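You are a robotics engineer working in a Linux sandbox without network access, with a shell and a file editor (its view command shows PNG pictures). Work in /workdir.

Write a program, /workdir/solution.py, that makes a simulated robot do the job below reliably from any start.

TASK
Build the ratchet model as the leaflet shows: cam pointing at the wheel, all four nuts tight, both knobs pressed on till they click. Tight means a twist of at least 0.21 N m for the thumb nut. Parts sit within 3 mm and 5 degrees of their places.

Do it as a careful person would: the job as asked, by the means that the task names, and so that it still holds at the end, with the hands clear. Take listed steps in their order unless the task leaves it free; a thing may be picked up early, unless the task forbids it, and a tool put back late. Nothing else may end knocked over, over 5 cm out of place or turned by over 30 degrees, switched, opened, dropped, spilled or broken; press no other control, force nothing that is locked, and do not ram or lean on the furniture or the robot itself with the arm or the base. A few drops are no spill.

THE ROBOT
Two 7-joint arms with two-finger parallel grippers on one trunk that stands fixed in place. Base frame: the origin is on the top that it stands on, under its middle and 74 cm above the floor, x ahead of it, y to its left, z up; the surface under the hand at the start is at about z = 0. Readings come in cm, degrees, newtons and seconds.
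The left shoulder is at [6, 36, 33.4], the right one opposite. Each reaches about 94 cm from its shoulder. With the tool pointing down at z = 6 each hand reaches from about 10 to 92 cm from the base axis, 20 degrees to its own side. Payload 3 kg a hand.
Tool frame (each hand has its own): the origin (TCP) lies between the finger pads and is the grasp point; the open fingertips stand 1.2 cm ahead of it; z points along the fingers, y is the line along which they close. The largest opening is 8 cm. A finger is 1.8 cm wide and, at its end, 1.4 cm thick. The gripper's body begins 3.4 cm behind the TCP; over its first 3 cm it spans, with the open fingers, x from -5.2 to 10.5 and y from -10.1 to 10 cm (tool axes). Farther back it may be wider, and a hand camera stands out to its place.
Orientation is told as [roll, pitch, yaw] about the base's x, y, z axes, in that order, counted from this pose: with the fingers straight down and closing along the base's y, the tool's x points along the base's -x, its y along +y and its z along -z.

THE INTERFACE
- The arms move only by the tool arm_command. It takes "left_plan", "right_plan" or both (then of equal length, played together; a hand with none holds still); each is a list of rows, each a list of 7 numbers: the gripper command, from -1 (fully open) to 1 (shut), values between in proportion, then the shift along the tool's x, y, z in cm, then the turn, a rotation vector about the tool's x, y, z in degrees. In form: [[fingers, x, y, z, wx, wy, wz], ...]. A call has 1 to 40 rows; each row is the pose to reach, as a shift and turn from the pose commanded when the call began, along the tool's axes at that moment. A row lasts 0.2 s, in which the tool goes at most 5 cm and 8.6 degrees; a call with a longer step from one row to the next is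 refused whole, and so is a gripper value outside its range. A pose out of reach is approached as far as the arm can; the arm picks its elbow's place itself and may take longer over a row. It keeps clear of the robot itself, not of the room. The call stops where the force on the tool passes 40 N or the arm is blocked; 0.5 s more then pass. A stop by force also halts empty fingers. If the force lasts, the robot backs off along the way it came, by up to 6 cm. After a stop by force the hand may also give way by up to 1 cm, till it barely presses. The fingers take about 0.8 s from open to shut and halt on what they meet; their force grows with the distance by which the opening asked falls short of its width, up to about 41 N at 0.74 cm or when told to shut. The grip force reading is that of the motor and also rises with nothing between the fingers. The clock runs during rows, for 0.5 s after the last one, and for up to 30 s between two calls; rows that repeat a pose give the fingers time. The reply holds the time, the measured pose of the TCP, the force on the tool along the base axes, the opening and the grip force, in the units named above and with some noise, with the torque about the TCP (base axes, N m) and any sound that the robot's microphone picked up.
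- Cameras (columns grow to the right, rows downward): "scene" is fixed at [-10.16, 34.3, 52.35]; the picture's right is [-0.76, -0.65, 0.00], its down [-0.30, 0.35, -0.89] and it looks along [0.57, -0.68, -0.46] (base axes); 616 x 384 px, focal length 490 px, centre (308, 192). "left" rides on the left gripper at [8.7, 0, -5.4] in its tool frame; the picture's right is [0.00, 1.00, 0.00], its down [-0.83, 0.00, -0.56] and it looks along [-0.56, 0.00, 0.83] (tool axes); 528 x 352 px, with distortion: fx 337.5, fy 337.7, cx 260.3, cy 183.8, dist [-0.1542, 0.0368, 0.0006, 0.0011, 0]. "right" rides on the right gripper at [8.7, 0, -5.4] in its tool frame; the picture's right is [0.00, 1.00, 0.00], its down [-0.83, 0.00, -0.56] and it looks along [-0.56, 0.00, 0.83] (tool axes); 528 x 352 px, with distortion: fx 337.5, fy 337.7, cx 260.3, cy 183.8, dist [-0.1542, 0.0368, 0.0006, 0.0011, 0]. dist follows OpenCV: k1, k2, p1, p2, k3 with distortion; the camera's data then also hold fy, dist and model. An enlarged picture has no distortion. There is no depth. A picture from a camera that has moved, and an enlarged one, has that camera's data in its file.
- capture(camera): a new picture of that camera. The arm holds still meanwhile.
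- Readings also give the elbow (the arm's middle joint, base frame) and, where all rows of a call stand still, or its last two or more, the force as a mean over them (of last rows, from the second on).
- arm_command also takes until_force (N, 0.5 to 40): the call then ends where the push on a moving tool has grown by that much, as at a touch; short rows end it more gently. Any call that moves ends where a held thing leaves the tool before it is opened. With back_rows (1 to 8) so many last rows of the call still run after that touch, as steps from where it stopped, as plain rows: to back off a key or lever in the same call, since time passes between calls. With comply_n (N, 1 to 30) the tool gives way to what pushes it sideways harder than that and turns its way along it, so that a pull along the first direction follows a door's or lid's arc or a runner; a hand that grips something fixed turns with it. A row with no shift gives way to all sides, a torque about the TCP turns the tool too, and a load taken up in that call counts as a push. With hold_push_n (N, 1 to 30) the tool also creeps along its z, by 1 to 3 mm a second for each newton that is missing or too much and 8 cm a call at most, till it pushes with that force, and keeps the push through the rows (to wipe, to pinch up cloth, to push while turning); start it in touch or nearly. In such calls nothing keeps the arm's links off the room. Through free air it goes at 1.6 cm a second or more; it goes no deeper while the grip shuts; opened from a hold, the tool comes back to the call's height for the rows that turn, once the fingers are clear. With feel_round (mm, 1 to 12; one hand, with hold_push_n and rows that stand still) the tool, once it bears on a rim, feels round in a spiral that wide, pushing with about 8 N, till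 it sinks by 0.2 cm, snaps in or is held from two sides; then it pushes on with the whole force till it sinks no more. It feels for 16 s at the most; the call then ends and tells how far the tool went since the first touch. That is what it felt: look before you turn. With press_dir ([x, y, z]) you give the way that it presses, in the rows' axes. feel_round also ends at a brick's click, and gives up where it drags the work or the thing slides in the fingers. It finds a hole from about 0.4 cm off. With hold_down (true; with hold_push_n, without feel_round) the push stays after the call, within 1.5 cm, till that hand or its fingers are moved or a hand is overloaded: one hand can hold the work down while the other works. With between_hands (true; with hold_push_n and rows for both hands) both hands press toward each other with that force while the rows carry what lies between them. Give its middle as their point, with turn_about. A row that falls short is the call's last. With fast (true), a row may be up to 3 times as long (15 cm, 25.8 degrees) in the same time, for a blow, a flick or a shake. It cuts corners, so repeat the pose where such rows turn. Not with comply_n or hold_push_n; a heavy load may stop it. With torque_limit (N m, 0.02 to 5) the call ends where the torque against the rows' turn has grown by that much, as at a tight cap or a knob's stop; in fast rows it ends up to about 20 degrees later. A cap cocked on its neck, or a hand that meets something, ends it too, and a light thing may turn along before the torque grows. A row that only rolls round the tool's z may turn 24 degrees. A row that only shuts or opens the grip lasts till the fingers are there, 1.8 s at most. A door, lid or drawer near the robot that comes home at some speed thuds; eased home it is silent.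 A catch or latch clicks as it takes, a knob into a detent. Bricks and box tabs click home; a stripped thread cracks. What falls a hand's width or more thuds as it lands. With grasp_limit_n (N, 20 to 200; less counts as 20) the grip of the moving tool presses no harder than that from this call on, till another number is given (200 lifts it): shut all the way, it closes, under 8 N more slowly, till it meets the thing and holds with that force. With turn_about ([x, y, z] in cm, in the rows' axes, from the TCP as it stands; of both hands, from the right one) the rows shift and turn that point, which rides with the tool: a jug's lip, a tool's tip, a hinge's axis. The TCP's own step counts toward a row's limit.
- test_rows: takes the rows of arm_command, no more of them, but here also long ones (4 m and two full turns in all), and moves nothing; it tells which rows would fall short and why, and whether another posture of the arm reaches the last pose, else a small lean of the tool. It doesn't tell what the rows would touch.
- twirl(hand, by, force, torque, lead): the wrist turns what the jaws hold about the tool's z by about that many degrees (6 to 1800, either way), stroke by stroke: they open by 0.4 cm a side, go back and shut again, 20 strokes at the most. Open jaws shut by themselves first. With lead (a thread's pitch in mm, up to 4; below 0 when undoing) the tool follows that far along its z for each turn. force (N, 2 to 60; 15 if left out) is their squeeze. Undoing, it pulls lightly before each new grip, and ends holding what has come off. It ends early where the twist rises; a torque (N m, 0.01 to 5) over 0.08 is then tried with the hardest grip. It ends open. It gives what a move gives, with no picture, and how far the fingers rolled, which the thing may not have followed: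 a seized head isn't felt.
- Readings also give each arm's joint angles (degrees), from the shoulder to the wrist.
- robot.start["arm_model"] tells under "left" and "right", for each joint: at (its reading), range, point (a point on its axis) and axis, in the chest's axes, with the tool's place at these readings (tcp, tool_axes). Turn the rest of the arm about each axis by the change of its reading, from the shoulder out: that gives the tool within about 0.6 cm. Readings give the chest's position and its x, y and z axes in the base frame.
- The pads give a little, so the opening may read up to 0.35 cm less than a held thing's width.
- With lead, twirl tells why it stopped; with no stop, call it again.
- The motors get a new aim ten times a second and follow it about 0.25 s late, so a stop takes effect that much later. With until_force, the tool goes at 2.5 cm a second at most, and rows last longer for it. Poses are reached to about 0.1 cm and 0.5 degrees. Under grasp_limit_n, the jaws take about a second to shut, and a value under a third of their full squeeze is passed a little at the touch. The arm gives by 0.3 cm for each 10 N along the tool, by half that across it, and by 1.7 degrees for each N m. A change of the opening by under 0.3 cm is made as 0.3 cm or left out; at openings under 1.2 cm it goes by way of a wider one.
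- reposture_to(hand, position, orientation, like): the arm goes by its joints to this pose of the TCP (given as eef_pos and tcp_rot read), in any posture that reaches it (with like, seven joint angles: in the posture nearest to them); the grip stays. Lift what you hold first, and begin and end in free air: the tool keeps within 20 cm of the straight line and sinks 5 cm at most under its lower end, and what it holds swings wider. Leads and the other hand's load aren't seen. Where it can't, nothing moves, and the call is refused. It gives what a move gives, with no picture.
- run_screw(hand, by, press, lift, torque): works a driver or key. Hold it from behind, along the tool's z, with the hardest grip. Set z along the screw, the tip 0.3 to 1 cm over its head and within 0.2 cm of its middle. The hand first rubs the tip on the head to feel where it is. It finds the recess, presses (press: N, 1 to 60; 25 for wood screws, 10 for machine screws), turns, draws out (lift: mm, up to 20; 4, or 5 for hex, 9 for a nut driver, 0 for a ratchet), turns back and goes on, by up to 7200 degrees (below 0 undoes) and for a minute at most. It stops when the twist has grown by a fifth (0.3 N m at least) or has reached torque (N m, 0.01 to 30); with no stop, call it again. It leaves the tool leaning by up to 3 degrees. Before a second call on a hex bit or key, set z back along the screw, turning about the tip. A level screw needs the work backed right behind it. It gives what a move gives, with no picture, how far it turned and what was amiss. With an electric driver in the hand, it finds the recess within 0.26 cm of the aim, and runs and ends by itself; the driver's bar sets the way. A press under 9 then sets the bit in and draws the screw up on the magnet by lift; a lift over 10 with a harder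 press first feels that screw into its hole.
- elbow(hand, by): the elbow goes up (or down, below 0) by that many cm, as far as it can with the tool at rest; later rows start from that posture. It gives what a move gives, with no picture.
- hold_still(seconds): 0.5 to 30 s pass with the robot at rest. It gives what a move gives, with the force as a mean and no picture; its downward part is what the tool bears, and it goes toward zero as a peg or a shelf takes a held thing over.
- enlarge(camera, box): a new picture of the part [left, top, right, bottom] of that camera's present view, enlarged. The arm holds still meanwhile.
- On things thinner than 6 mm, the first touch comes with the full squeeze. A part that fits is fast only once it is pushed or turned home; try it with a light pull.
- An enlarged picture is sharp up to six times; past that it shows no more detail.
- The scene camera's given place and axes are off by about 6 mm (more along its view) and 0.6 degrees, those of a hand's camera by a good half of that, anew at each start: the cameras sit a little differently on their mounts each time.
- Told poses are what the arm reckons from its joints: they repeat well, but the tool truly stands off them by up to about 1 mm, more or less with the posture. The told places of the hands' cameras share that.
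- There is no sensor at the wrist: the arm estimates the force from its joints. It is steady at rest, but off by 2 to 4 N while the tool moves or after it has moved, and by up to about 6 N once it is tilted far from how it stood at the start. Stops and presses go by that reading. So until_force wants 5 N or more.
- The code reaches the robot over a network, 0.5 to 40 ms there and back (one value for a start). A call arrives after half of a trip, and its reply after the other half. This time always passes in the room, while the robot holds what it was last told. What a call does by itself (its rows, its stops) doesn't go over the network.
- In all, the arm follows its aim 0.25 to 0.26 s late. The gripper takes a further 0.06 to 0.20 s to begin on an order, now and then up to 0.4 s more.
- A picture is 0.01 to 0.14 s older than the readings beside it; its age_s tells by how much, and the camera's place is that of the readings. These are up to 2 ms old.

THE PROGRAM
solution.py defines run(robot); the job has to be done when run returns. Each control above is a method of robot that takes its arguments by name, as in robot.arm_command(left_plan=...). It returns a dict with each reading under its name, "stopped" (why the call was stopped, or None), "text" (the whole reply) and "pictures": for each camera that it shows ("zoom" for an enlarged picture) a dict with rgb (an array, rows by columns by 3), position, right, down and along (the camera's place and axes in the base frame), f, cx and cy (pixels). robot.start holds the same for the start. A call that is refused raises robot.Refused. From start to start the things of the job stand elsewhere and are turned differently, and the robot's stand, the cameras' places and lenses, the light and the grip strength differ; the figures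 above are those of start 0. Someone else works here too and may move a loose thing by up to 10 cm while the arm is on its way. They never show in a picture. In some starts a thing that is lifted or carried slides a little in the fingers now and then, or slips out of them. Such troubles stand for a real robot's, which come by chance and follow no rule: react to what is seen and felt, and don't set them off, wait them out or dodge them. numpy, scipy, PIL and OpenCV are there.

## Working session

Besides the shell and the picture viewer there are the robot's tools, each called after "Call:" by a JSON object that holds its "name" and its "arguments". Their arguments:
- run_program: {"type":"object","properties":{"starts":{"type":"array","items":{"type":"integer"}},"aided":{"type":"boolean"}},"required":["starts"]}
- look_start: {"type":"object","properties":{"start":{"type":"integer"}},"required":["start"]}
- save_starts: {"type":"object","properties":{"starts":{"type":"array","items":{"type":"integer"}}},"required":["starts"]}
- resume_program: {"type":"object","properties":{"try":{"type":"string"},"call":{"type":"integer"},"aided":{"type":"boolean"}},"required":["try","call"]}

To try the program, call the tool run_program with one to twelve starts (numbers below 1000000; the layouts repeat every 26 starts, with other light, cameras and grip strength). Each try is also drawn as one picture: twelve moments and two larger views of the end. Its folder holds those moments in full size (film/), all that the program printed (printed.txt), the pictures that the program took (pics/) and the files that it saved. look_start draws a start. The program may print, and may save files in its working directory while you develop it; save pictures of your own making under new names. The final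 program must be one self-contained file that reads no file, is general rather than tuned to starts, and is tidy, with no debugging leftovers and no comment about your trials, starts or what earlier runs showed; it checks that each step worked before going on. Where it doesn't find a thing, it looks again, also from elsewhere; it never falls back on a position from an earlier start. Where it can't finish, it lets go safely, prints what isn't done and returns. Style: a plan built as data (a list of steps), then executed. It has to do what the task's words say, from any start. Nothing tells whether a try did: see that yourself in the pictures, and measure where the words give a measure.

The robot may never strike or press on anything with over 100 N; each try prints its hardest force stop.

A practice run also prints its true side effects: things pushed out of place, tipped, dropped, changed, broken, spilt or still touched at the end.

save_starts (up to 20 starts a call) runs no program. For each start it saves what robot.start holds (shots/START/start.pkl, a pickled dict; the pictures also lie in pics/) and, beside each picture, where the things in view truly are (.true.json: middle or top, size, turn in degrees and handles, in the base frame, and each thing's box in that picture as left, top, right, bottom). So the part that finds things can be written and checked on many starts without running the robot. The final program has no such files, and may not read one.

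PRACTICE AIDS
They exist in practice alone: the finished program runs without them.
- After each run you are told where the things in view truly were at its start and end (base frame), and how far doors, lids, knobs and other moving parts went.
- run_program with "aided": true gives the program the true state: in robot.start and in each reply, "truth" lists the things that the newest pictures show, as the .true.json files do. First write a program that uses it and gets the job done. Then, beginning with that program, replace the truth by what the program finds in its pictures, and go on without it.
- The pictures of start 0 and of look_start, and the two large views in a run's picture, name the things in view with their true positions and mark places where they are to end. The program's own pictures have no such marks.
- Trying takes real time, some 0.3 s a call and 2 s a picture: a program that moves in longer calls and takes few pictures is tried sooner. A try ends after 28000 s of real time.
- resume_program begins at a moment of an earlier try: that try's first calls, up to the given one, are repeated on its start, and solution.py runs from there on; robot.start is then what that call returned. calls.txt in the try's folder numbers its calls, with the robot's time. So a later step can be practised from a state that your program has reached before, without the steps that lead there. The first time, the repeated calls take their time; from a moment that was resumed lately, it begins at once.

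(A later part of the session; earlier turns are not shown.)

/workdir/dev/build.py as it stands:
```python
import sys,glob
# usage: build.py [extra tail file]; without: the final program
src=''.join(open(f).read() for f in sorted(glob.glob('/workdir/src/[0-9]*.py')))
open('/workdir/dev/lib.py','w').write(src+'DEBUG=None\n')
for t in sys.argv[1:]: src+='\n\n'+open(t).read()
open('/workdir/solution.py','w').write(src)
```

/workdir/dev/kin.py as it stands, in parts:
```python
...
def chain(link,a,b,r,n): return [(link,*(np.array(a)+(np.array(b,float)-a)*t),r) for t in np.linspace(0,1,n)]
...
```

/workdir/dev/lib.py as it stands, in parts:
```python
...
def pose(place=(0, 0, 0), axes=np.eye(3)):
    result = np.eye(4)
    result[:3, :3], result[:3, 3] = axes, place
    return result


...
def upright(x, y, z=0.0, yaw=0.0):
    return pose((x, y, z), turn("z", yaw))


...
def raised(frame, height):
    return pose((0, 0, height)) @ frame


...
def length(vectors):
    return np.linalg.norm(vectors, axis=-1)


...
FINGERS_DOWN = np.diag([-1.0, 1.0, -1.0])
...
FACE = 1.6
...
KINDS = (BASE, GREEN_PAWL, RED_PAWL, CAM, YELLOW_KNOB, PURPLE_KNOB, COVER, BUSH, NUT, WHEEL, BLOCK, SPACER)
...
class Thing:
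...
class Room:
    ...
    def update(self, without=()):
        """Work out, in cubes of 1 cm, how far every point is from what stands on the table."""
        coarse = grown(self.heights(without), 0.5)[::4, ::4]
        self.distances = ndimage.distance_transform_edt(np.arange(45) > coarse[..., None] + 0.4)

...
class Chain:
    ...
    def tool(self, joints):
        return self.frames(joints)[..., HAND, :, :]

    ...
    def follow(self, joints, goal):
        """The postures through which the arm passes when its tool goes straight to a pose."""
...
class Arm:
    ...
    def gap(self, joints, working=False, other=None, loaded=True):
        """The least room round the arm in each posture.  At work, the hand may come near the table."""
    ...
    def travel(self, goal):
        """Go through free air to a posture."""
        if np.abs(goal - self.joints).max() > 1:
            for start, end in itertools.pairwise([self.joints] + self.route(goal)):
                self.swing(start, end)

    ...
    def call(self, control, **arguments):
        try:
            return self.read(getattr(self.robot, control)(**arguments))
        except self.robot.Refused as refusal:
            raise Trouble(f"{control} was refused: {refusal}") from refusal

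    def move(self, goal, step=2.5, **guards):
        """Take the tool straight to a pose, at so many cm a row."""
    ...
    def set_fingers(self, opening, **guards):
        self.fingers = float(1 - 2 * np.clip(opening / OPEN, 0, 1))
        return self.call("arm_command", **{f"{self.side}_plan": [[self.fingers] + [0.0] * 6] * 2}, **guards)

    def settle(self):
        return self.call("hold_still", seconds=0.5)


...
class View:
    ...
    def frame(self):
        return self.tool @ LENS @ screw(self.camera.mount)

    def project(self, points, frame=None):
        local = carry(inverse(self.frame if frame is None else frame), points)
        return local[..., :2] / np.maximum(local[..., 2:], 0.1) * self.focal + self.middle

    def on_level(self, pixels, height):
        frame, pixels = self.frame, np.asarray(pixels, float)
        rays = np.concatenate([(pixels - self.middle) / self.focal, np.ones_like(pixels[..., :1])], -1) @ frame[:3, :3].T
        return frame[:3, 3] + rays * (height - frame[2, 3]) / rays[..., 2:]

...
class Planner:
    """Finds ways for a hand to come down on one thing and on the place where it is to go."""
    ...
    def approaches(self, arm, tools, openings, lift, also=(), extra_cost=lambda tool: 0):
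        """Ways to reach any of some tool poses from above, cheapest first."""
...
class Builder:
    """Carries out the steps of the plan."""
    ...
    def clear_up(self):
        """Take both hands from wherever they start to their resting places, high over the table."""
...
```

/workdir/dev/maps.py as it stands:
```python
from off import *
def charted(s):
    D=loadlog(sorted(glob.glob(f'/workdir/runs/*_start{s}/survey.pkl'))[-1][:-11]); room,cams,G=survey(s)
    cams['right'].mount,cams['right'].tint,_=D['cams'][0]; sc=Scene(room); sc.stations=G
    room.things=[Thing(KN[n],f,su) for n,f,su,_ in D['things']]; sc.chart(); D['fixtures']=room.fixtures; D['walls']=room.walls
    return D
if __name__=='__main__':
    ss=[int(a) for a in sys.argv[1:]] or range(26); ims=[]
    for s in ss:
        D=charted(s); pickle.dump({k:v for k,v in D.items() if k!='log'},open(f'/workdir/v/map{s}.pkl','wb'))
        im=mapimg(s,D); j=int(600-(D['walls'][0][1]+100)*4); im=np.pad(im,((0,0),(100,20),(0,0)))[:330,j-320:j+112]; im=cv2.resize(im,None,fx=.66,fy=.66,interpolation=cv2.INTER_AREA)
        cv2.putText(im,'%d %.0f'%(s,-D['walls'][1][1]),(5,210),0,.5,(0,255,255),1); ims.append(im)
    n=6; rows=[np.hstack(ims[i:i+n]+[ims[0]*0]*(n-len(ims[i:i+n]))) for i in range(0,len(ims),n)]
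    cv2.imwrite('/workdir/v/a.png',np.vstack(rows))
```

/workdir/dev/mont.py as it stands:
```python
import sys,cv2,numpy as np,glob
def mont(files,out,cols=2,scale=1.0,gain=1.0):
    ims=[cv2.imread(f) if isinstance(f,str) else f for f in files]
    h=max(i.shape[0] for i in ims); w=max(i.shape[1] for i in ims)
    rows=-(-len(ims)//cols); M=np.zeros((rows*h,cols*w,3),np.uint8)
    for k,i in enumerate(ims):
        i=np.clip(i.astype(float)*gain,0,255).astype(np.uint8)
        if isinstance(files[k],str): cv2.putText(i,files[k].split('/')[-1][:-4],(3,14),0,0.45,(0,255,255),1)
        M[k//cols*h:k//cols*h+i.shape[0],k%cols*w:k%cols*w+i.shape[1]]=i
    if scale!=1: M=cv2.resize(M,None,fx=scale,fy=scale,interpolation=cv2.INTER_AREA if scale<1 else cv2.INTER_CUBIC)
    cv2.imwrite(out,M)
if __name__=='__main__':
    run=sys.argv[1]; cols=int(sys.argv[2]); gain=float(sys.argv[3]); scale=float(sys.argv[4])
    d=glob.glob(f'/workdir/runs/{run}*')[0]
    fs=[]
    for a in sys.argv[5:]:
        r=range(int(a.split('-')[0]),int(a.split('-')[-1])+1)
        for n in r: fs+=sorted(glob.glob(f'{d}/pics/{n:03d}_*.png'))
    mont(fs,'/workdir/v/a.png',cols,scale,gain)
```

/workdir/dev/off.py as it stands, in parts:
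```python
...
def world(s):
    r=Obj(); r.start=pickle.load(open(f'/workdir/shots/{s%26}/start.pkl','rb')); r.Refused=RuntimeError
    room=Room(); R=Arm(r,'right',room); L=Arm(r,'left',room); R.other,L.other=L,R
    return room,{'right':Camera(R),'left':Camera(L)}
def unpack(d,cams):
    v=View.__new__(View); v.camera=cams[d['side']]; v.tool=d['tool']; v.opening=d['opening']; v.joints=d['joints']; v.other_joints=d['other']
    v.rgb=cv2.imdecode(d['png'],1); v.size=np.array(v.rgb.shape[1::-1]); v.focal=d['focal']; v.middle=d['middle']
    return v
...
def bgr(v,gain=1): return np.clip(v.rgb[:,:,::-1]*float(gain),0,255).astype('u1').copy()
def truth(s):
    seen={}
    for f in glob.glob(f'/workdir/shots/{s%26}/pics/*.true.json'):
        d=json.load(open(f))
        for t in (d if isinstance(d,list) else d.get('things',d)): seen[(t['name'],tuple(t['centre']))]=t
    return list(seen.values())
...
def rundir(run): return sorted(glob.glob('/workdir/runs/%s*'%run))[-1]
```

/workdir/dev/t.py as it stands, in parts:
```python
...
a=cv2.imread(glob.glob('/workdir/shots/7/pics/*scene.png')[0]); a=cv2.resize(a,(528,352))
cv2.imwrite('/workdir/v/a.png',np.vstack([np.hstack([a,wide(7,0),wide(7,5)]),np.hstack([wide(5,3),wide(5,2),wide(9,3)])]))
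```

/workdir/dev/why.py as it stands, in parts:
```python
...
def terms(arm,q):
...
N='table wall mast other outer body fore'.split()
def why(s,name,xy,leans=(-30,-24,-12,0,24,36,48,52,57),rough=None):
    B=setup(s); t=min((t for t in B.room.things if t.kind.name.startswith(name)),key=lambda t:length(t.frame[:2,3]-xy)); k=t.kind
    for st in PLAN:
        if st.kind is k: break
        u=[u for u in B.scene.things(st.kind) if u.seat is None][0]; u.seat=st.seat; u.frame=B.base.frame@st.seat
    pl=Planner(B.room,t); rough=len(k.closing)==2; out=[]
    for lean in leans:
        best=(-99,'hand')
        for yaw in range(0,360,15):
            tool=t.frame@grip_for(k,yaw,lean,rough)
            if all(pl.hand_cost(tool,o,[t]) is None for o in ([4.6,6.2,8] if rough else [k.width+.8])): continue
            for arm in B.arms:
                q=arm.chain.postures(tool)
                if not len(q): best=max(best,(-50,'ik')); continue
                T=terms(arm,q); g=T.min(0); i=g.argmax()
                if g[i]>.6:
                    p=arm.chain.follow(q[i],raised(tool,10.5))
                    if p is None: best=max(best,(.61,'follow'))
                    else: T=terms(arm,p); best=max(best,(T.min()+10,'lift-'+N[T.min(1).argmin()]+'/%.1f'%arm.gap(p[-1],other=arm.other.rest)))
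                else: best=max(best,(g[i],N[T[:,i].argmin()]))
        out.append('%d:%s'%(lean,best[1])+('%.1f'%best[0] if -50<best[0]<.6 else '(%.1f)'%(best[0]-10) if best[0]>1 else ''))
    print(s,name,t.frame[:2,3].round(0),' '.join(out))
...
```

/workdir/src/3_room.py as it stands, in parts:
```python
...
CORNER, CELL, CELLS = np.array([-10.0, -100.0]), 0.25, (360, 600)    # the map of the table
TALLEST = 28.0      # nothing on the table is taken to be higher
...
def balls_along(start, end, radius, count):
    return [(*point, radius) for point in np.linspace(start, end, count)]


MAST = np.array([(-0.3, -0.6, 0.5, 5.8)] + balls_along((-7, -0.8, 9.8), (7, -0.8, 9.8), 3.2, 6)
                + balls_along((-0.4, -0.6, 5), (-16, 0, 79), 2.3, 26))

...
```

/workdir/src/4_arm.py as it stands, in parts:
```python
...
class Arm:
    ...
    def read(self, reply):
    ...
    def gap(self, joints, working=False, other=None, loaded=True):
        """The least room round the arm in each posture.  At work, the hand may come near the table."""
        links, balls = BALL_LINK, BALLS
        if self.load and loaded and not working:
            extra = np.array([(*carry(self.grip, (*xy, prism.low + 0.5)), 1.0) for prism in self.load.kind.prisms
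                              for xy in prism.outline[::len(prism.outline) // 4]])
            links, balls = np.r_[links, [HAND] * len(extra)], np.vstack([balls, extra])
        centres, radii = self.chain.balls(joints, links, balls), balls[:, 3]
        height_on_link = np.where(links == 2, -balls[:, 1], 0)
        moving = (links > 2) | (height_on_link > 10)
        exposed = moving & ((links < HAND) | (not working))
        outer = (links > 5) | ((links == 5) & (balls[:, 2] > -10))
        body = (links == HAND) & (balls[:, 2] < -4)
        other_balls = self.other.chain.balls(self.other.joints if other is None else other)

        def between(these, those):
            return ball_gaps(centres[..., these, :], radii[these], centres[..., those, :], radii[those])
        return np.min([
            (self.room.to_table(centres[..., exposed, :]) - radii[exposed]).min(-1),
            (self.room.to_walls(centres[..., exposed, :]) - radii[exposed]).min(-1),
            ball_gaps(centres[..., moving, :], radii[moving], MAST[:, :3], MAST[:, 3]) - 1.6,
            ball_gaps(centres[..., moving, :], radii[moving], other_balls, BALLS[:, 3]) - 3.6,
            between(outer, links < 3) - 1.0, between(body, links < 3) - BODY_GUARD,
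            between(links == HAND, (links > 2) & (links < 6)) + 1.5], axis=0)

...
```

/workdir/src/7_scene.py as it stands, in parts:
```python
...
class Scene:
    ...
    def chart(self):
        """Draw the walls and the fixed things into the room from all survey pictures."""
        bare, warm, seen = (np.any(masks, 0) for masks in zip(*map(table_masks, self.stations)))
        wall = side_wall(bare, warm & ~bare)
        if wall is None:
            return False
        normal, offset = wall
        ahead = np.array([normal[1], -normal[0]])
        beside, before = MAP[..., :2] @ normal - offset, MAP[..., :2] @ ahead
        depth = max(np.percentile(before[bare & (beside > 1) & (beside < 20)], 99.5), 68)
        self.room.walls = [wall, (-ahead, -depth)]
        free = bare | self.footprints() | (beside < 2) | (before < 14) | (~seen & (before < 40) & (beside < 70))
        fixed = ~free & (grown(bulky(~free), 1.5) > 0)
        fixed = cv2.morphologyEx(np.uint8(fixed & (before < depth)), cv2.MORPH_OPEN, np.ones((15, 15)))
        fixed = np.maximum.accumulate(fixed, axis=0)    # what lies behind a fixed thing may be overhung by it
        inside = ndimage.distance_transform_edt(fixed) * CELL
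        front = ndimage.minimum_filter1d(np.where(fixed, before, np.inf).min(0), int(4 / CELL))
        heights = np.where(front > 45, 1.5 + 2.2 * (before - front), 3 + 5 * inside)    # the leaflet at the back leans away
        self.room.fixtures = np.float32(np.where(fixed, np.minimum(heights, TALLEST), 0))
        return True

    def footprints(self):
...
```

Call:
{"name": "run_program", "arguments": {"starts": [7]}}

```text
start 7: the program ran to its end; ended at 60 s after 32 calls; force stops 0; side effects: none; picture: runs/044_start7/film.png
truly, at the start (base frame, cm): ratchet model base middle [30.5, -10.0, 3.7], turned -91.0 degrees; wide bronze bush middle [20.0, -26.0, 0.5], turned 1.0 degrees; toothed ratchet wheel middle [18.9, 9.6, 2.5], turned -116.0 degrees; green model pawl middle [32.1, -34.5, 1.1], turned -17.0 degrees; red model pawl middle [49.4, -37.2, 1.1], turned -95.0 degrees; yellow selector cam middle [27.6, 26.4, 2.9], turned -44.0 degrees; black spring block middle [17.6, -3.6, 1.1], turned -136.0 degrees; black spring block middle [11.6, -15.3, 1.1], turned 71.0 degrees; cover spacer middle [39.8, -40.1, 1.9], turned -46.0 degrees; cover spacer middle [42.2, -20.1, 1.9], turned -131.0 degrees; cover spacer middle [43.3, -9.1, 1.9], turned -157.0 degrees; cover spacer middle [26.8, -25.6, 1.9], turned -16.0 degrees; clear model cover middle [43.0, 14.5, 1.2], turned -94.0 degrees; thumb nut middle [43.9, -30.0, 0.8], turned -27.0 degrees; thumb nut middle [24.8, -34.6, 0.8], turned -146.0 degrees; thumb nut middle [36.3, -27.6, 0.8], turned 66.0 degrees
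truly, at the end (base frame, cm): ratchet model base middle [28.4, -11.0, 3.7], turned -97.0 degrees; wide bronze bush middle [20.0, -26.0, 0.5], turned 1.0 degrees; toothed ratchet wheel middle [18.9, 9.6, 2.5], turned -116.0 degrees; red model pawl middle [49.4, -37.2, 1.1], turned -95.0 degrees; yellow selector cam middle [27.6, 26.4, 2.9], turned -44.0 degrees; black spring block middle [17.6, -3.6, 1.1], turned -136.0 degrees; black spring block middle [11.6, -15.3, 1.1], turned 71.0 degrees; cover spacer middle [39.8, -40.1, 1.9], turned -46.0 degrees; cover spacer middle [42.2, -20.1, 1.9], turned -131.0 degrees; cover spacer middle [43.3, -9.1, 1.9], turned -157.0 degrees; cover spacer middle [26.8, -25.6, 1.9], turned -16.0 degrees; clear model cover middle [43.0, 14.5, 1.2], turned -94.0 degrees; big purple knob middle [43.9, -3.2, 1.6], turned -62.0 degrees; small yellow knob middle [48.9, -23.8, 1.1], turned -65.0 degrees; model leaflet middle [62.4, -12.0, 13.3], turned -90.0 degrees
out of reach
[(7, array([ 6.3, -0.5,  3. ]), None), (5, 'the right hand fell short'), (3, 'the right hand fell short')]
None
6.78
stopped in row 5 (right hand): the held thing left the tool; the commanded pose is now the measured one [ 7.8 -1.3  7.5]
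```

```bash
cd /workdir/dev && cat > t3.py <<'E'
from off import *
room,cams=world(7); V=pickle.load(open(rundir('044')+'/mast.pkl','rb')); ims=[]
for d in V:
    v=unpack(d,cams); v.camera.mount=d['mount']; im=bgr(v,1.8)
    for x in range(-8,11,2):
        for z in range(0,15,2):
            p=v.project(np.array([x,-.6,z])); cv2.circle(im,tuple(np.int32(p)),2 if (x,z)!=(0,0) else 5,(0,255,0) if z%10 and x else (0,0,255),-1)
    cv2.putText(im,'%s'%(v.frame[:3,3].round(0)),(3,14),0,.5,(0,255,255),1); ims.append(im)
cv2.imwrite('/workdir/v/a.png',np.hstack(ims))
E
python3 t3.py; ls ../runs/044_start7/film ../runs/044_start7/pics | head -40
```

```text
../runs/044_start7/film:
00_0s.png
01_7s.png
02_13s.png
03_20s.png
04_26s.png
05_35s.png
06_35s.png
07_41s.png
08_48s.png
09_53s.png
10_58s.png
11_60s.png

../runs/044_start7/pics:
000_left.json
000_left.png
000_right.json
000_right.png
000_scene.json
000_scene.png
011_zoom.json
011_zoom.png
016_zoom.json
016_zoom.png
```

View /workdir/v/a.png

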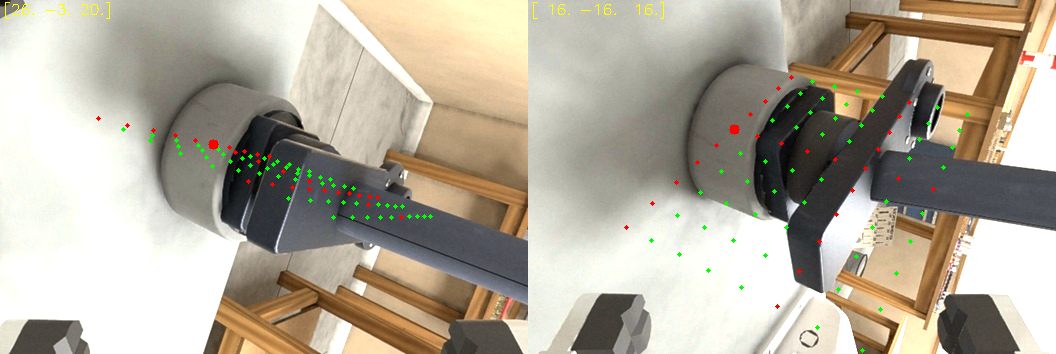

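```bash
cd /workdir/dev && cat > t3.py <<'E'
from off import *
room,cams=world(7); V=[unpack(d,cams) for d in pickle.load(open(rundir('044')+'/mast.pkl','rb'))]
cams['right'].mount=pickle.load(open(rundir('044')+'/mast.pkl','rb'))[0]['mount']
def ray(v,p): d=v.frame[:3,:3]@np.r_[(np.array(p)-v.middle)/v.focal,1]; return v.frame[:3,3],d/length(d)
for a in [(305,143),(278,253),(280,140),(250,246)]:
    out=[]
    for b in [(812,237),(826,290),(790,228),(797,280)]:
        (o1,d1),(o2,d2)=ray(V[0],a),ray(V[1],(b[0]-528,b[1])); t=np.linalg.lstsq(np.c_[d1,-d2],o2-o1,rcond=None)[0]; p,q=o1+t[0]*d1,o2+t[1]*d2
        out.append((round(length(p-q),2),((p+q)/2).round(1).tolist()))
    print(a,min(out))
print(V[0].on_level((162,160),0),V[0].on_level((205,84),0),V[0].on_level((215,232),0), V[1].on_level((690-528,150),0),V[1].on_level((735-528,65),0))
E
python3 t3.py
```

```text
(305, 143) (np.float64(0.1), [7.4, -2.8, 10.5])
(278, 253) (np.float64(0.12), [6.7, 2.5, 10.7])
(280, 140) (np.float64(0.01), [7.2, -2.6, 9.2])
(250, 246) (np.float64(0.37), [6.7, 2.8, 9.0])
[4.57 1.08 0.  ] [ 2.82 -4.32  0.  ] [-3.59  6.21  0.  ] [ 4.23 -1.86  0.  ] [-1.44 -4.86 -0.  ]
```

View /workdir/runs/044_start7/film/10_58s.png

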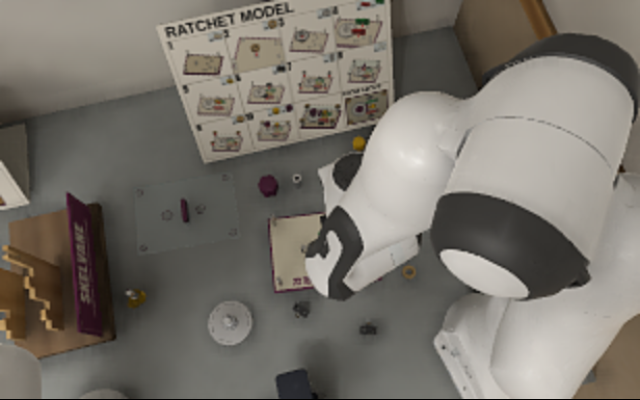

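```bash
cd /workdir && cat > dev/tail_p.py <<'E'
def run(robot):
    global B
    B=Builder(robot); B.clear_up(); R,L=B.arms
    c=pickle.load(open('/workdir/v/map7.pkl','rb')); B.room.things=[Thing({k.name:k for k in KINDS}[n],f,su) for n,f,su,_ in c['things']]; B.room.walls=c['walls']; B.room.fixtures=c['fixtures']; B.room.update()
    base=B.base; R.set_fingers(3); pl=Planner(B.room,base)
    tools=[base.frame@upright(-3.8,0,FACE+2.0,y)@pose(axes=FINGERS_DOWN) for y in (0,180)]
    a=next(pl.approaches(R,tools,[3],8,[base])); B.room.update(); R.travel(a.hover); R.settle(); R.move(raised(a.tool,6)); print(R.move(a.tool,until_force=8)['stopped'])
    R.set_fingers(0); print(R.width,R.force)
    for k in range(3):
        r=R.move(pose((-.3,3,0))@R.tool,step=.5); print(r['stopped'],R.force)
    R.set_fingers(3); R.move(raised(R.tool,10))
E
python3 dev/build.py dev/tail_log.py dev/tail_p.py
```

```text
(no output)
```

Call:
{"name": "run_program", "arguments": {"starts": [7]}}

```text
start 7: the program ran to its end; ended at 30 s after 17 calls; force stops 3, the hardest at 40 N; side effects: none; picture: runs/045_start7/film.png
truly, at the start (base frame, cm): ratchet model base middle [30.5, -10.0, 3.7], turned -91.0 degrees; wide bronze bush middle [20.0, -26.0, 0.5], turned 1.0 degrees; toothed ratchet wheel middle [18.9, 9.6, 2.5], turned -116.0 degrees; green model pawl middle [32.1, -34.5, 1.1], turned -17.0 degrees; red model pawl middle [49.4, -37.2, 1.1], turned -95.0 degrees; yellow selector cam middle [27.6, 26.4, 2.9], turned -44.0 degrees; black spring block middle [17.6, -3.6, 1.1], turned -136.0 degrees; black spring block middle [11.6, -15.3, 1.1], turned 71.0 degrees; cover spacer middle [39.8, -40.1, 1.9], turned -46.0 degrees; cover spacer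 middle [42.2, -20.1, 1.9], turned -131.0 degrees; cover spacer middle [43.3, -9.1, 1.9], turned -157.0 degrees; cover spacer middle [26.8, -25.6, 1.9], turned -16.0 degrees; clear model cover middle [43.0, 14.5, 1.2], turned -94.0 degrees; thumb nut middle [43.9, -30.0, 0.8], turned -27.0 degrees; thumb nut middle [24.8, -34.6, 0.8], turned -146.0 degrees; thumb nut middle [36.3, -27.6, 0.8], turned 66.0 degrees
truly, at the end (base frame, cm): ratchet model base middle [30.4, -9.9, 3.7], turned -91.0 degrees; wide bronze bush middle [20.0, -26.0, 0.5], turned 1.0 degrees; toothed ratchet wheel middle [18.9, 9.6, 2.5], turned -116.0 degrees; red model pawl middle [49.4, -37.2, 1.1], turned -95.0 degrees; yellow selector cam middle [27.6, 26.4, 2.9], turned -44.0 degrees; black spring block middle [17.6, -3.6, 1.1], turned -136.0 degrees; black spring block middle [11.6, -15.3, 1.1], turned 71.0 degrees; cover spacer middle [43.3, -9.1, 1.9], turned -157.0 degrees; clear model cover middle [43.0, 14.5, 1.2], turned -94.0 degrees; big purple knob middle [43.9, -3.2, 1.6], turned -62.0 degrees; small yellow knob middle [48.9, -23.8, 1.1], turned -65.0 degrees; model leaflet middle [62.4, -12.0, 13.3], turned -90.0 degrees; display sign middle [35.0, 33.0, 6.0], turned 0.0 degrees
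None
1.2 [-3.2  1.   2.4]
stopped in row 4 (right hand): the force on the tool passed its limit at 40 N (the readings are from after the stop); the commanded pose is now the measured one [-1.2  0.6  1.7]
stopped in row 3 (right hand): the force on the tool passed its limit at 40 N (the readings are from after the stop); the commanded pose is now the measured one [-1.6 -0.6  3.6]
stopped in row 3 (right hand): the force on the tool passed its limit at 40 N (the readings are from after the stop); the commanded pose is now the measured one [-1.4 -0.8  2. ]
```

```bash
cd /workdir && cat > dev/tail_p.py <<'E'
def run(robot):
    global B
    B=Builder(robot); B.clear_up(); R,L=B.arms
    c=pickle.load(open('/workdir/v/map7.pkl','rb')); B.room.things=[Thing({k.name:k for k in KINDS}[n],f,su) for n,f,su,_ in c['things']]; B.room.walls=c['walls']; B.room.fixtures=c['fixtures']; B.room.update()
    base=B.base; R.set_fingers(3); pl=Planner(B.room,base)
    tools=[base.frame@upright(-3.8,0,FACE+1.6,y)@pose(axes=FINGERS_DOWN) for y in (90,270)]
    a=next(pl.approaches(R,tools,[3],8,[base])); B.room.update(); R.travel(a.hover); R.settle(); R.move(raised(a.tool,6)); print(R.move(a.tool,until_force=8)['stopped'])
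    R.set_fingers(0); print(R.width,R.force)
    def b(r): return [(t['centre'],t['yaw'],t['tilt']) for t in robot.capture(camera='right')['truth'] if 'base' in t['name']]
    def step(d):
        v=R.tool[:3,:3].T@d
        r=R.call('arm_command',right_plan=[[1,*(v*k/3).tolist(),0,0,0] for k in (1,2,3,3)]); print(R.tool[:3,3].round(2),R.force,np.array(r['right_torque']),R.width,(r['stopped'] or '')[:70],b(r))
    for k in range(6): step(np.array([0,0,.25]))
    for k in range(6): step(np.array([0,.5,0]))
    R.set_fingers(3); R.move(raised(R.tool,10))
E
python3 dev/build.py dev/tail_log.py dev/tail_p.py
```

```text
(no output)
```

Call:
{"name": "run_program", "arguments": {"starts": [7], "aided": true}}

```text
start 7: the program ran to its end; ended at 44 s after 38 calls; force stops 0; side effects: none; picture: runs/046_start7/film.png
truly, at the start (base frame, cm): ratchet model base middle [30.5, -10.0, 3.7], turned -91.0 degrees; wide bronze bush middle [20.0, -26.0, 0.5], turned 1.0 degrees; toothed ratchet wheel middle [18.9, 9.6, 2.5], turned -116.0 degrees; green model pawl middle [32.1, -34.5, 1.1], turned -17.0 degrees; red model pawl middle [49.4, -37.2, 1.1], turned -95.0 degrees; yellow selector cam middle [27.6, 26.4, 2.9], turned -44.0 degrees; black spring block middle [17.6, -3.6, 1.1], turned -136.0 degrees; black spring block middle [11.6, -15.3, 1.1], turned 71.0 degrees; cover spacer middle [39.8, -40.1, 1.9], turned -46.0 degrees; cover spacer middle [42.2, -20.1, 1.9], turned -131.0 degrees; cover spacer middle [43.3, -9.1, 1.9], turned -157.0 degrees; cover spacer middle [26.8, -25.6, 1.9], turned -16.0 degrees; clear model cover middle [43.0, 14.5, 1.2], turned -94.0 degrees; thumb nut middle [43.9, -30.0, 0.8], turned -27.0 degrees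; thumb nut middle [24.8, -34.6, 0.8], turned -146.0 degrees; thumb nut middle [36.3, -27.6, 0.8], turned 66.0 degrees
truly, at the end (base frame, cm): ratchet model base middle [30.5, -8.6, 3.7], turned -91.0 degrees; wide bronze bush middle [20.0, -26.0, 0.5], turned 1.0 degrees; toothed ratchet wheel middle [18.9, 9.6, 2.5], turned -116.0 degrees; red model pawl middle [49.4, -37.2, 1.1], turned -95.0 degrees; yellow selector cam middle [27.6, 26.4, 2.9], turned -44.0 degrees; black spring block middle [17.6, -3.6, 1.1], turned -136.0 degrees; black spring block middle [11.6, -15.3, 1.1], turned 71.0 degrees; cover spacer middle [42.2, -20.1, 1.9], turned -131.0 degrees; cover spacer middle [43.3, -9.1, 1.9], turned -157.0 degrees; clear model cover middle [43.0, 14.5, 1.2], turned -94.0 degrees; thumb nut middle [43.9, -30.0, 0.8], turned -27.0 degrees; thumb nut middle [36.3, -27.6, 0.8], turned 66.0 degrees; big purple knob middle [43.9, -3.2, 1.6], turned -62.0 degrees; small yellow knob middle [48.9, -23.8, 1.1], turned -65.0 degrees; model leaflet middle [62.4, -12.0, 13.3], turned -90.0 degrees; display sign middle [35.0, 33.0, 6.0], turned 0.0 degrees
None
1.2 [0.1 3.3 2.5]
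[30.47 -6.21  3.36] [ 0.   3.  -2.1] [-0.07  0.03  0.02] 1.2  [([30.5, -10.1, 3.7], -92.0, 0)]
[30.38 -6.26  3.38] [  0.5   4.8 -10.4] [-0.19 -0.07 -0.07] 1.2  [([30.4, -10.1, 3.7], -91.0, 0)]
[30.39 -6.36  3.5 ] [ -0.6  -1.1 -15.2] [ 0.12  0.11 -0.07] 1.2  [([30.4, -10.2, 3.7], -91.0, 1)]
[30.4  -6.3   3.73] [ -0.6   1.6 -17.9] [ 0.34 -0.21 -0.05] 1.2  [([30.4, -10.1, 3.9], -91.0, 1)]
[30.41 -6.25  4.01] [ -0.5   1.  -19.3] [ 0.44 -0.21 -0.07] 1.22  [([30.4, -10.1, 4.1], -91.0, 3)]
[30.5  -6.31  4.87] [ -0.1   1.5 -18.8] [ 0.35 -0.31  0.06] 1.34  [([30.5, -10.1, 4.6], -92.0, 5)]
[30.52 -6.02  5.23] [ 0.5 -7.6 -7.7] [-0.06 -0.11  0.06] 1.18  [([30.4, -9.8, 3.7], -91.0, 0)]
[30.52 -5.59  5.31] [-0.2 -8.4 -4.2] [ 0.04 -0.1   0.14] 1.18  [([30.4, -9.4, 3.7], -91.0, 0)]
[30.54 -5.02  5.36] [-2.2 -9.6 -3.5] [ 0.07 -0.25 -0.04] 1.18  [([30.5, -8.9, 3.7], -91.0, 0)]
[30.63 -4.13  5.61] [-0.3  1.8  1.6] [0.01 0.09 0.28] 0.0 stopped in row 4 (right hand): the held thing left the tool; the comma [([30.5, -8.6, 3.7], -91.0, 0)]
[30.65 -3.63  5.6 ] [0.5 1.2 0.5] [ 0.14 -0.12  0.15] 0.0  [([30.5, -8.6, 3.7], -91.0, 0)]
[30.66 -3.18  5.59] [0.9 1.5 0.7] [ 0.02 -0.1   0.14] 0.0  [([30.5, -8.6, 3.7], -91.0, 0)]
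```

```bash
cd /workdir && for s in 14 22 23 16 8; do echo $s $(grep -h "s [0-9]" runs/0[34]*_start$s/printed.txt | tail -1); done; cat > dev/tail_p.py <<'E'
def run(robot):
    global B
    B=Builder(robot); B.clear_up(); R,L=B.arms
    c=pickle.load(open('/workdir/v/map22.pkl','rb')); B.room.things=[Thing({k.name:k for k in KINDS}[n],f,su) for n,f,su,_ in c['things']]; B.room.walls=c['walls']; B.room.fixtures=c['fixtures']; B.room.update()
    base=B.base; R.set_fingers(3); pl=Planner(B.room,base)
    tools=[base.frame@upright(-3.8,0,FACE+1.6,y)@pose(axes=FINGERS_DOWN) for y in (0,180)]
    a=next(pl.approaches(R,tools,[3],8,[base])); B.room.update(); R.travel(a.hover); R.settle(); R.move(raised(a.tool,6)); print(R.move(a.tool,until_force=8)['stopped'])
    def b(): return [(t['centre'],t['yaw'],t['tilt']) for t in robot.capture(camera='right')['truth'] if 'base' in t['name']]
    def say(r): print(R.tool[:3,3].round(2),R.force,R.width,(r['stopped'] or '')[:70],b())
    for lift,opening in ((.3,0),(0,0),(0,1.5),(.3,0)):
        R.set_fingers(opening); print('lift',lift,opening,R.force)
        if lift: R.move(raised(R.tool,lift))
        for k in range(2): say(R.move(pose((-1.3,0,0))@R.tool,step=.15))
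        R.set_fingers(3); R.move(pose((*R.tool[:2,3],a.tool[2,3]),a.tool[:3,:3]))
    R.move(raised(R.tool,10))
E
python3 dev/build.py dev/tail_log.py dev/tail_p.py
```

```text
14 90s 23.8
22 81s 27.2
23 74s 19.6
16 78s 30.5
8 77s 32.0
```

Call:
{"name": "run_program", "arguments": {"starts": [22], "aided": true}}

```text
start 22: the program ran to its end; ended at 58 s after 41 calls; force stops 0; side effects: none; picture: runs/047_start22/film.png
truly, at the start (base frame, cm): ratchet model base middle [34.9, -12.0, 3.7], turned -93.0 degrees; wide bronze bush middle [12.2, -5.7, 0.5], turned -155.0 degrees; toothed ratchet wheel middle [13.2, 18.7, 2.5], turned -144.0 degrees; green model pawl middle [44.8, -44.7, 1.1], turned -78.0 degrees; red model pawl middle [23.8, -27.7, 1.1], turned 21.0 degrees; yellow selector cam middle [26.2, 16.4, 2.9], turned 168.0 degrees; black spring block middle [15.4, -16.0, 1.1], turned -122.0 degrees; black spring block middle [22.0, -13.5, 1.1], turned -25.0 degrees; cover spacer middle [49.7, -46.8, 1.9], turned 180.0 degrees; cover spacer middle [57.1, -41.3, 1.9], turned 3.0 degrees; cover spacer middle [38.3, -28.2, 1.9], turned -49.0 degrees; cover spacer middle [44.2, -37.4, 1.9], turned 9.0 degrees; clear model cover middle [43.8, 14.2, 1.2], turned -90.0 degrees; thumb nut middle [31.8, -32.4, 0.8], turned -101.0 degrees; thumb nut middle [44.9, -32.8, 0.8], turned -89.0 degrees; thumb nut middle [37.2, -41.0, 0.8], turned -57.0 degrees
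truly, at the end (base frame, cm): ratchet model base middle [26.5, -11.5, 3.7], turned -66.0 degrees; wide bronze bush middle [12.2, -5.7, 0.5], turned -155.0 degrees; toothed ratchet wheel middle [13.2, 18.7, 2.5], turned -144.0 degrees; yellow selector cam middle [26.2, 16.4, 2.9], turned 168.0 degrees; black spring block middle [15.4, -16.0, 1.1], turned -122.0 degrees; black spring block middle [18.3, -14.3, 1.1], turned -66.0 degrees; cover spacer middle [57.1, -41.3, 1.9], turned 3.0 degrees; cover spacer middle [38.3, -28.2, 1.9], turned -49.0 degrees; clear model cover middle [43.8, 14.2, 1.2], turned -90.0 degrees; thumb nut middle [44.9, -32.8, 0.8], turned -89.0 degrees; big purple knob middle [48.2, -5.8, 1.6], turned -85.0 degrees; small yellow knob middle [49.4, -11.4, 1.1], turned 154.0 degrees; model leaflet middle [62.4, -12.0, 13.3], turned -90.0 degrees; display sign middle [35.0, 33.0, 6.0], turned 0.0 degrees
None
lift 0.3 0 [-3.8  1.4  1.9]
[34.01 -8.22  3.36] [ 4.6  0.1 -7.3] 1.19  [([34.1, -12.1, 3.7], -89.0, 0)]
[32.81 -8.28  3.41] [ 6.9  1.4 -6.8] 1.18  [([33.1, -12.1, 3.7], -85.0, 0)]
lift 0 0 [ 4.1 -0.9  0.4]
[31.57 -8.16  3.62] [8.  0.8 0.6] 1.17  [([32.2, -12.0, 3.7], -82.0, 0)]
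[30.31 -8.16  3.61] [9.8 0.5 0.9] 1.18  [([31.1, -12.0, 3.7], -78.0, 0)]
lift 0 1.5 [ 4.3  0.3 -0.5]
[29.17 -8.09  3.52] [13.1 -1.1  2.7] 1.67  [([30.4, -11.8, 3.7], -75.0, 0)]
[27.88 -8.08  3.58] [13.7 -1.2  3.7] 1.68  [([29.4, -11.6, 3.7], -71.0, 0)]
lift 0.3 0 [6.8 0.2 0.5]
[26.14 -8.22  3.21] [ 5.  -0.1 -6.8] 1.19  [([27.7, -11.6, 3.7], -67.0, 0)]
[24.91 -8.21  3.21] [ 4.8 -0.4 -2.7] 1.19  [([26.5, -11.5, 3.7], -66.0, 0)]
```

```bash
cd /workdir && python3 - <<'E'
def sub(f,a,b):
    s=open(f).read(); assert s.count(a)==1,(f,a,s.count(a)); open(f,'w').write(s.replace(a,b))
f='/workdir/src/3_room.py'
sub(f,"""MAST = np.array([(-0.3, -0.6, 0.5, 5.8)] + balls_along((-7, -0.8, 9.8), (7, -0.8, 9.8), 3.2, 6)
                + balls_along((-0.4, -0.6, 5), (-16, 0, 79), 2.3, 26))""",
"""MAST = np.array([(0, 0, 1.2, 5.2)] + [(x, y, 9.8, 1.3) for x in (6, 4, 2, 0, -3, -6) for y in (-1.6, 1.6)]
                + balls_along((-0.4, -0.3, 5), (-16, 0, 79), 3.3, 26))""")
f='/workdir/src/4_arm.py'
sub(f,"MAST[:, :3], MAST[:, 3]) - 1.6,","MAST[:, :3], MAST[:, 3]),")
sub(f,"""        return np.min([
            (self.room.to_table""","""        return np.min([
            (self.room.to_table""")
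f='/workdir/src/7_scene.py'
s=open(f).read()
a=s.index("        fixed = np.maximum.accumulate"); b=s.index("        return True\n")
s=s[:a]+'''        fronts = np.where(fixed, before, np.inf).min(0)
        edge = np.percentile(np.r_[fronts[(fronts > 45) & (fronts < 60)], 60], 25)
        leaflet = np.abs(ndimage.median_filter(fronts, int(8 / CELL)) - edge) < 1.5    # it stands at the back and leans away
        nearer = np.maximum.accumulate(fixed * (fronts <= 45), axis=0)
        inside = ndimage.distance_transform_edt(nearer) * CELL
        heights = np.maximum(nearer * (3 + 5 * inside), leaflet * (before > edge) * (1 + 2.2 * (before - edge)))
        self.room.fixtures = np.float32(np.minimum(heights, TALLEST))
'''+s[b:]
open(f,'w').write(s)
E
python3 dev/build.py; cd dev; python3 maps.py; python3 - <<'E'
from off import *
for s in range(26):
    c=pickle.load(open(f'/workdir/v/map{s}.pkl','rb')); f=c['fixtures']; w=c['walls'][0][1]
    cols=np.flatnonzero((f[int((53.5+10)*4)]>0)&(f[int((45+10)*4)]==0))*.25-100
    print('%d: x%.1f y %.1f..%.1f'%(s,np.argmax(f[:,int((cols.mean()+100)*4)]>0)*.25-10,cols.min()-w,cols.max()-w),end=' | ')
E
```

```text
0: x52.2 y 18.5..61.0 | 1: x53.2 y 19.7..62.7 | 2: x53.5 y 19.5..62.2 | 3: x53.2 y 19.2..62.0 | 4: x53.0 y 19.5..62.2 | 5: x53.5 y 19.0..62.2 | <stdin>:5: RuntimeWarning: Mean of empty slice.
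numpy/_core/_methods.py:144: RuntimeWarning: invalid value encountered in scalar divide
  ret = ret.dtype.type(ret / rcount)
Traceback (most recent call last):
  File "<stdin>", line 5, in <module>
ValueError: cannot convert float NaN to integer
```

```bash
cd /workdir/dev; cat > t3.py <<'E'
from off import *
for s in range(26):
    c=pickle.load(open(f'/workdir/v/map{s}.pkl','rb')); f=c['fixtures']; w=c['walls'][0][1]
    cols=np.flatnonzero((f[int((58+10)*4)]>0)&(f[int((45+10)*4)]==0))*.25-100
    lf=[t for t in truth(s) if 'leaf' in t['name']]
    print('%d: x%.1f y %.1f..%.1f n%.0f'%(s,np.argmax(f[:,int((np.median(cols)+100)*4)]>0)*.25-10,cols.min()-w,cols.max()-w,len(cols)/4),(lf[0]['centre'][0],round(lf[0]['centre'][1]-w,1),lf[0]['size']) if lf and s<3 else '',end=' | ')
E
python3 t3.py
```

```text
0: x52.2 y 18.5..61.0 n43  | 1: x53.2 y 19.7..62.7 n43  | 2: x53.5 y 19.5..62.2 n43  | 3: x53.2 y 19.2..62.0 n43  | 4: x53.0 y 19.5..62.2 n43  | 5: x53.5 y 19.0..62.2 n44  | 6: x53.8 y 19.2..62.0 n43  | 7: x53.2 y 19.2..62.5 n44  | 8: x52.0 y 19.7..62.7 n43  | 9: x53.2 y 19.5..62.0 n43  | 10: x53.5 y 19.0..62.0 n43  | 11: x53.5 y 19.0..61.7 n43  | 12: x53.2 y 19.2..62.0 n43  | 13: x53.5 y 19.5..62.5 n43  | 14: x53.5 y 19.0..62.0 n43  | 15: x52.0 y 17.5..60.5 n43  | 16: x53.2 y 18.2..61.0 n43  | 17: x53.5 y 19.5..62.5 n43  | 18: x47.8 y 19.0..62.0 n43  | 19: x53.8 y 19.0..61.7 n43  | 20: x52.5 y 19.2..62.2 n43  | 21: x53.2 y 19.0..62.0 n43  | 22: x53.2 y 19.2..62.0 n43  | 23: x53.2 y 19.0..62.2 n44  | 24: x53.2 y 18.7..61.2 n43  | 25: x51.8 y 19.0..61.2 n42  | 
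```

```bash
cd /workdir/dev; python3 - <<'E'
s=open('why.py').read()
s=s.replace("""                    p=arm.chain.follow(q[i],raised(tool,10.5))
                    if p is None: best=max(best,(.61,'follow'))
                    else: T=terms(arm,p); best=max(best,(T.min()+10,'lift-'+N[T.min(1).argmin()]+'/%.1f'%arm.gap(p[-1],other=arm.other.rest)))
""","""                  for i in np.flatnonzero(g>.6)[::3]:
                    p=arm.chain.follow(q[i],raised(tool,10.5))
                    if p is None: best=max(best,(.61,'follow'))
                    else: T=terms(arm,p); best=max(best,(T.min()+10,'lift-'+N[T.min(1).argmin()]+arm.side[0]))
""")
open('why.py','w').write(s)
E
python3 why.py
```

```text
0 bush [ 20. -37.] -30:body-1.7 -24:body-0.1 -12:lift-outerr(-1.3) 0:body-0.1 24:body-0.1 36:follow 48:outer0.4 52:outer0.4 57:hand
0 spa [ 64. -72.] -30:hand -24:wall-1.8 -12:lift-wallr(2.0) 0:hand 24:wall-1.8 36:wall-7.1 48:hand 52:hand 57:hand
2 spa [ 66. -63.] -30:hand -24:hand -12:hand 0:hand 24:hand 36:hand 48:hand 52:hand 57:hand
3 spr [ 12. -47.] -30:body-1.0 -24:outer0.2 -12:body0.1 0:body-1.1 24:body-1.4 36:body-0.3 48:lift-wallr(-0.4) 52:outer0.4 57:outer0.4
5 bush [9. 0.] -30:mast-0.5 -24:mast-0.8 -12:mast-1.9 0:mast-1.6 24:mast-0.8 36:mast-1.3 48:mast-0.4 52:mast-0.0 57:hand
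10 spr [ 15. -44.] -30:body-2.8 -24:body-3.2 -12:body-5.9 0:body-1.7 24:body-3.2 36:body-2.5 48:body-2.0 52:outer-0.9 57:outer-0.9
11 bush [ 18. -31.] -30:body-0.4 -24:follow -12:body-0.0 0:body-1.2 24:body-1.1 36:body0.2 48:body-5.7 52:body-5.7 57:hand
11 gre [ 18. -47.] -30:body-0.4 -24:body0.2 -12:outer0.3 0:follow 24:body0.2 36:follow 48:body-1.3 52:body-1.3 57:body-1.4
11 thu [ 50. -56.] -30:lift-wallr(4.3) -24:hand -12:hand 0:hand 24:hand 36:hand 48:hand 52:hand 57:hand
14 spr [ 14. -48.] -30:outer-4.1 -24:body-3.4 -12:outer-2.7 0:wall-3.7 24:hand 36:body-4.7 48:outer-5.0 52:outer-5.0 57:body-5.4
15 red [ 16. -25.] -30:body-2.0 -24:lift-otherl(-0.1) -12:lift-outerr(-0.6) 0:body0.4 24:follow 36:lift-bodyr(0.8) 48:body-1.3 52:body-1.1 57:body-1.0
15 spa [ 22. -48.] -30:follow -24:follow -12:lift-wallr(0.4) 0:wall0.4 24:hand 36:follow 48:follow 52:follow 57:body-0.9
18 bush [ 14. -45.] -30:follow -24:follow -12:body-0.4 0:body-1.7 24:body-1.3 36:outer-1.6 48:body0.4 52:lift-bodyr(1.0) 57:hand
22 bush [12. -6.] -30:lift-mastr(4.0) -24:lift-mastr(3.4) -12:lift-mastr(2.3) 0:lift-mastr(1.4) 24:lift-mastl(2.0) 36:lift-mastr(2.2) 48:lift-mastr(3.3) 52:lift-mastr(3.8) 57:hand
22 yel [ 50. -11.] -30:hand -24:hand -12:hand 0:lift-tabler(3.9) 24:hand 36:hand 48:hand 52:hand 57:hand
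24 red [ 65. -50.] -30:hand -24:hand -12:lift-tabler(0.8) 0:hand 24:hand 36:hand 48:hand 52:hand 57:hand
```

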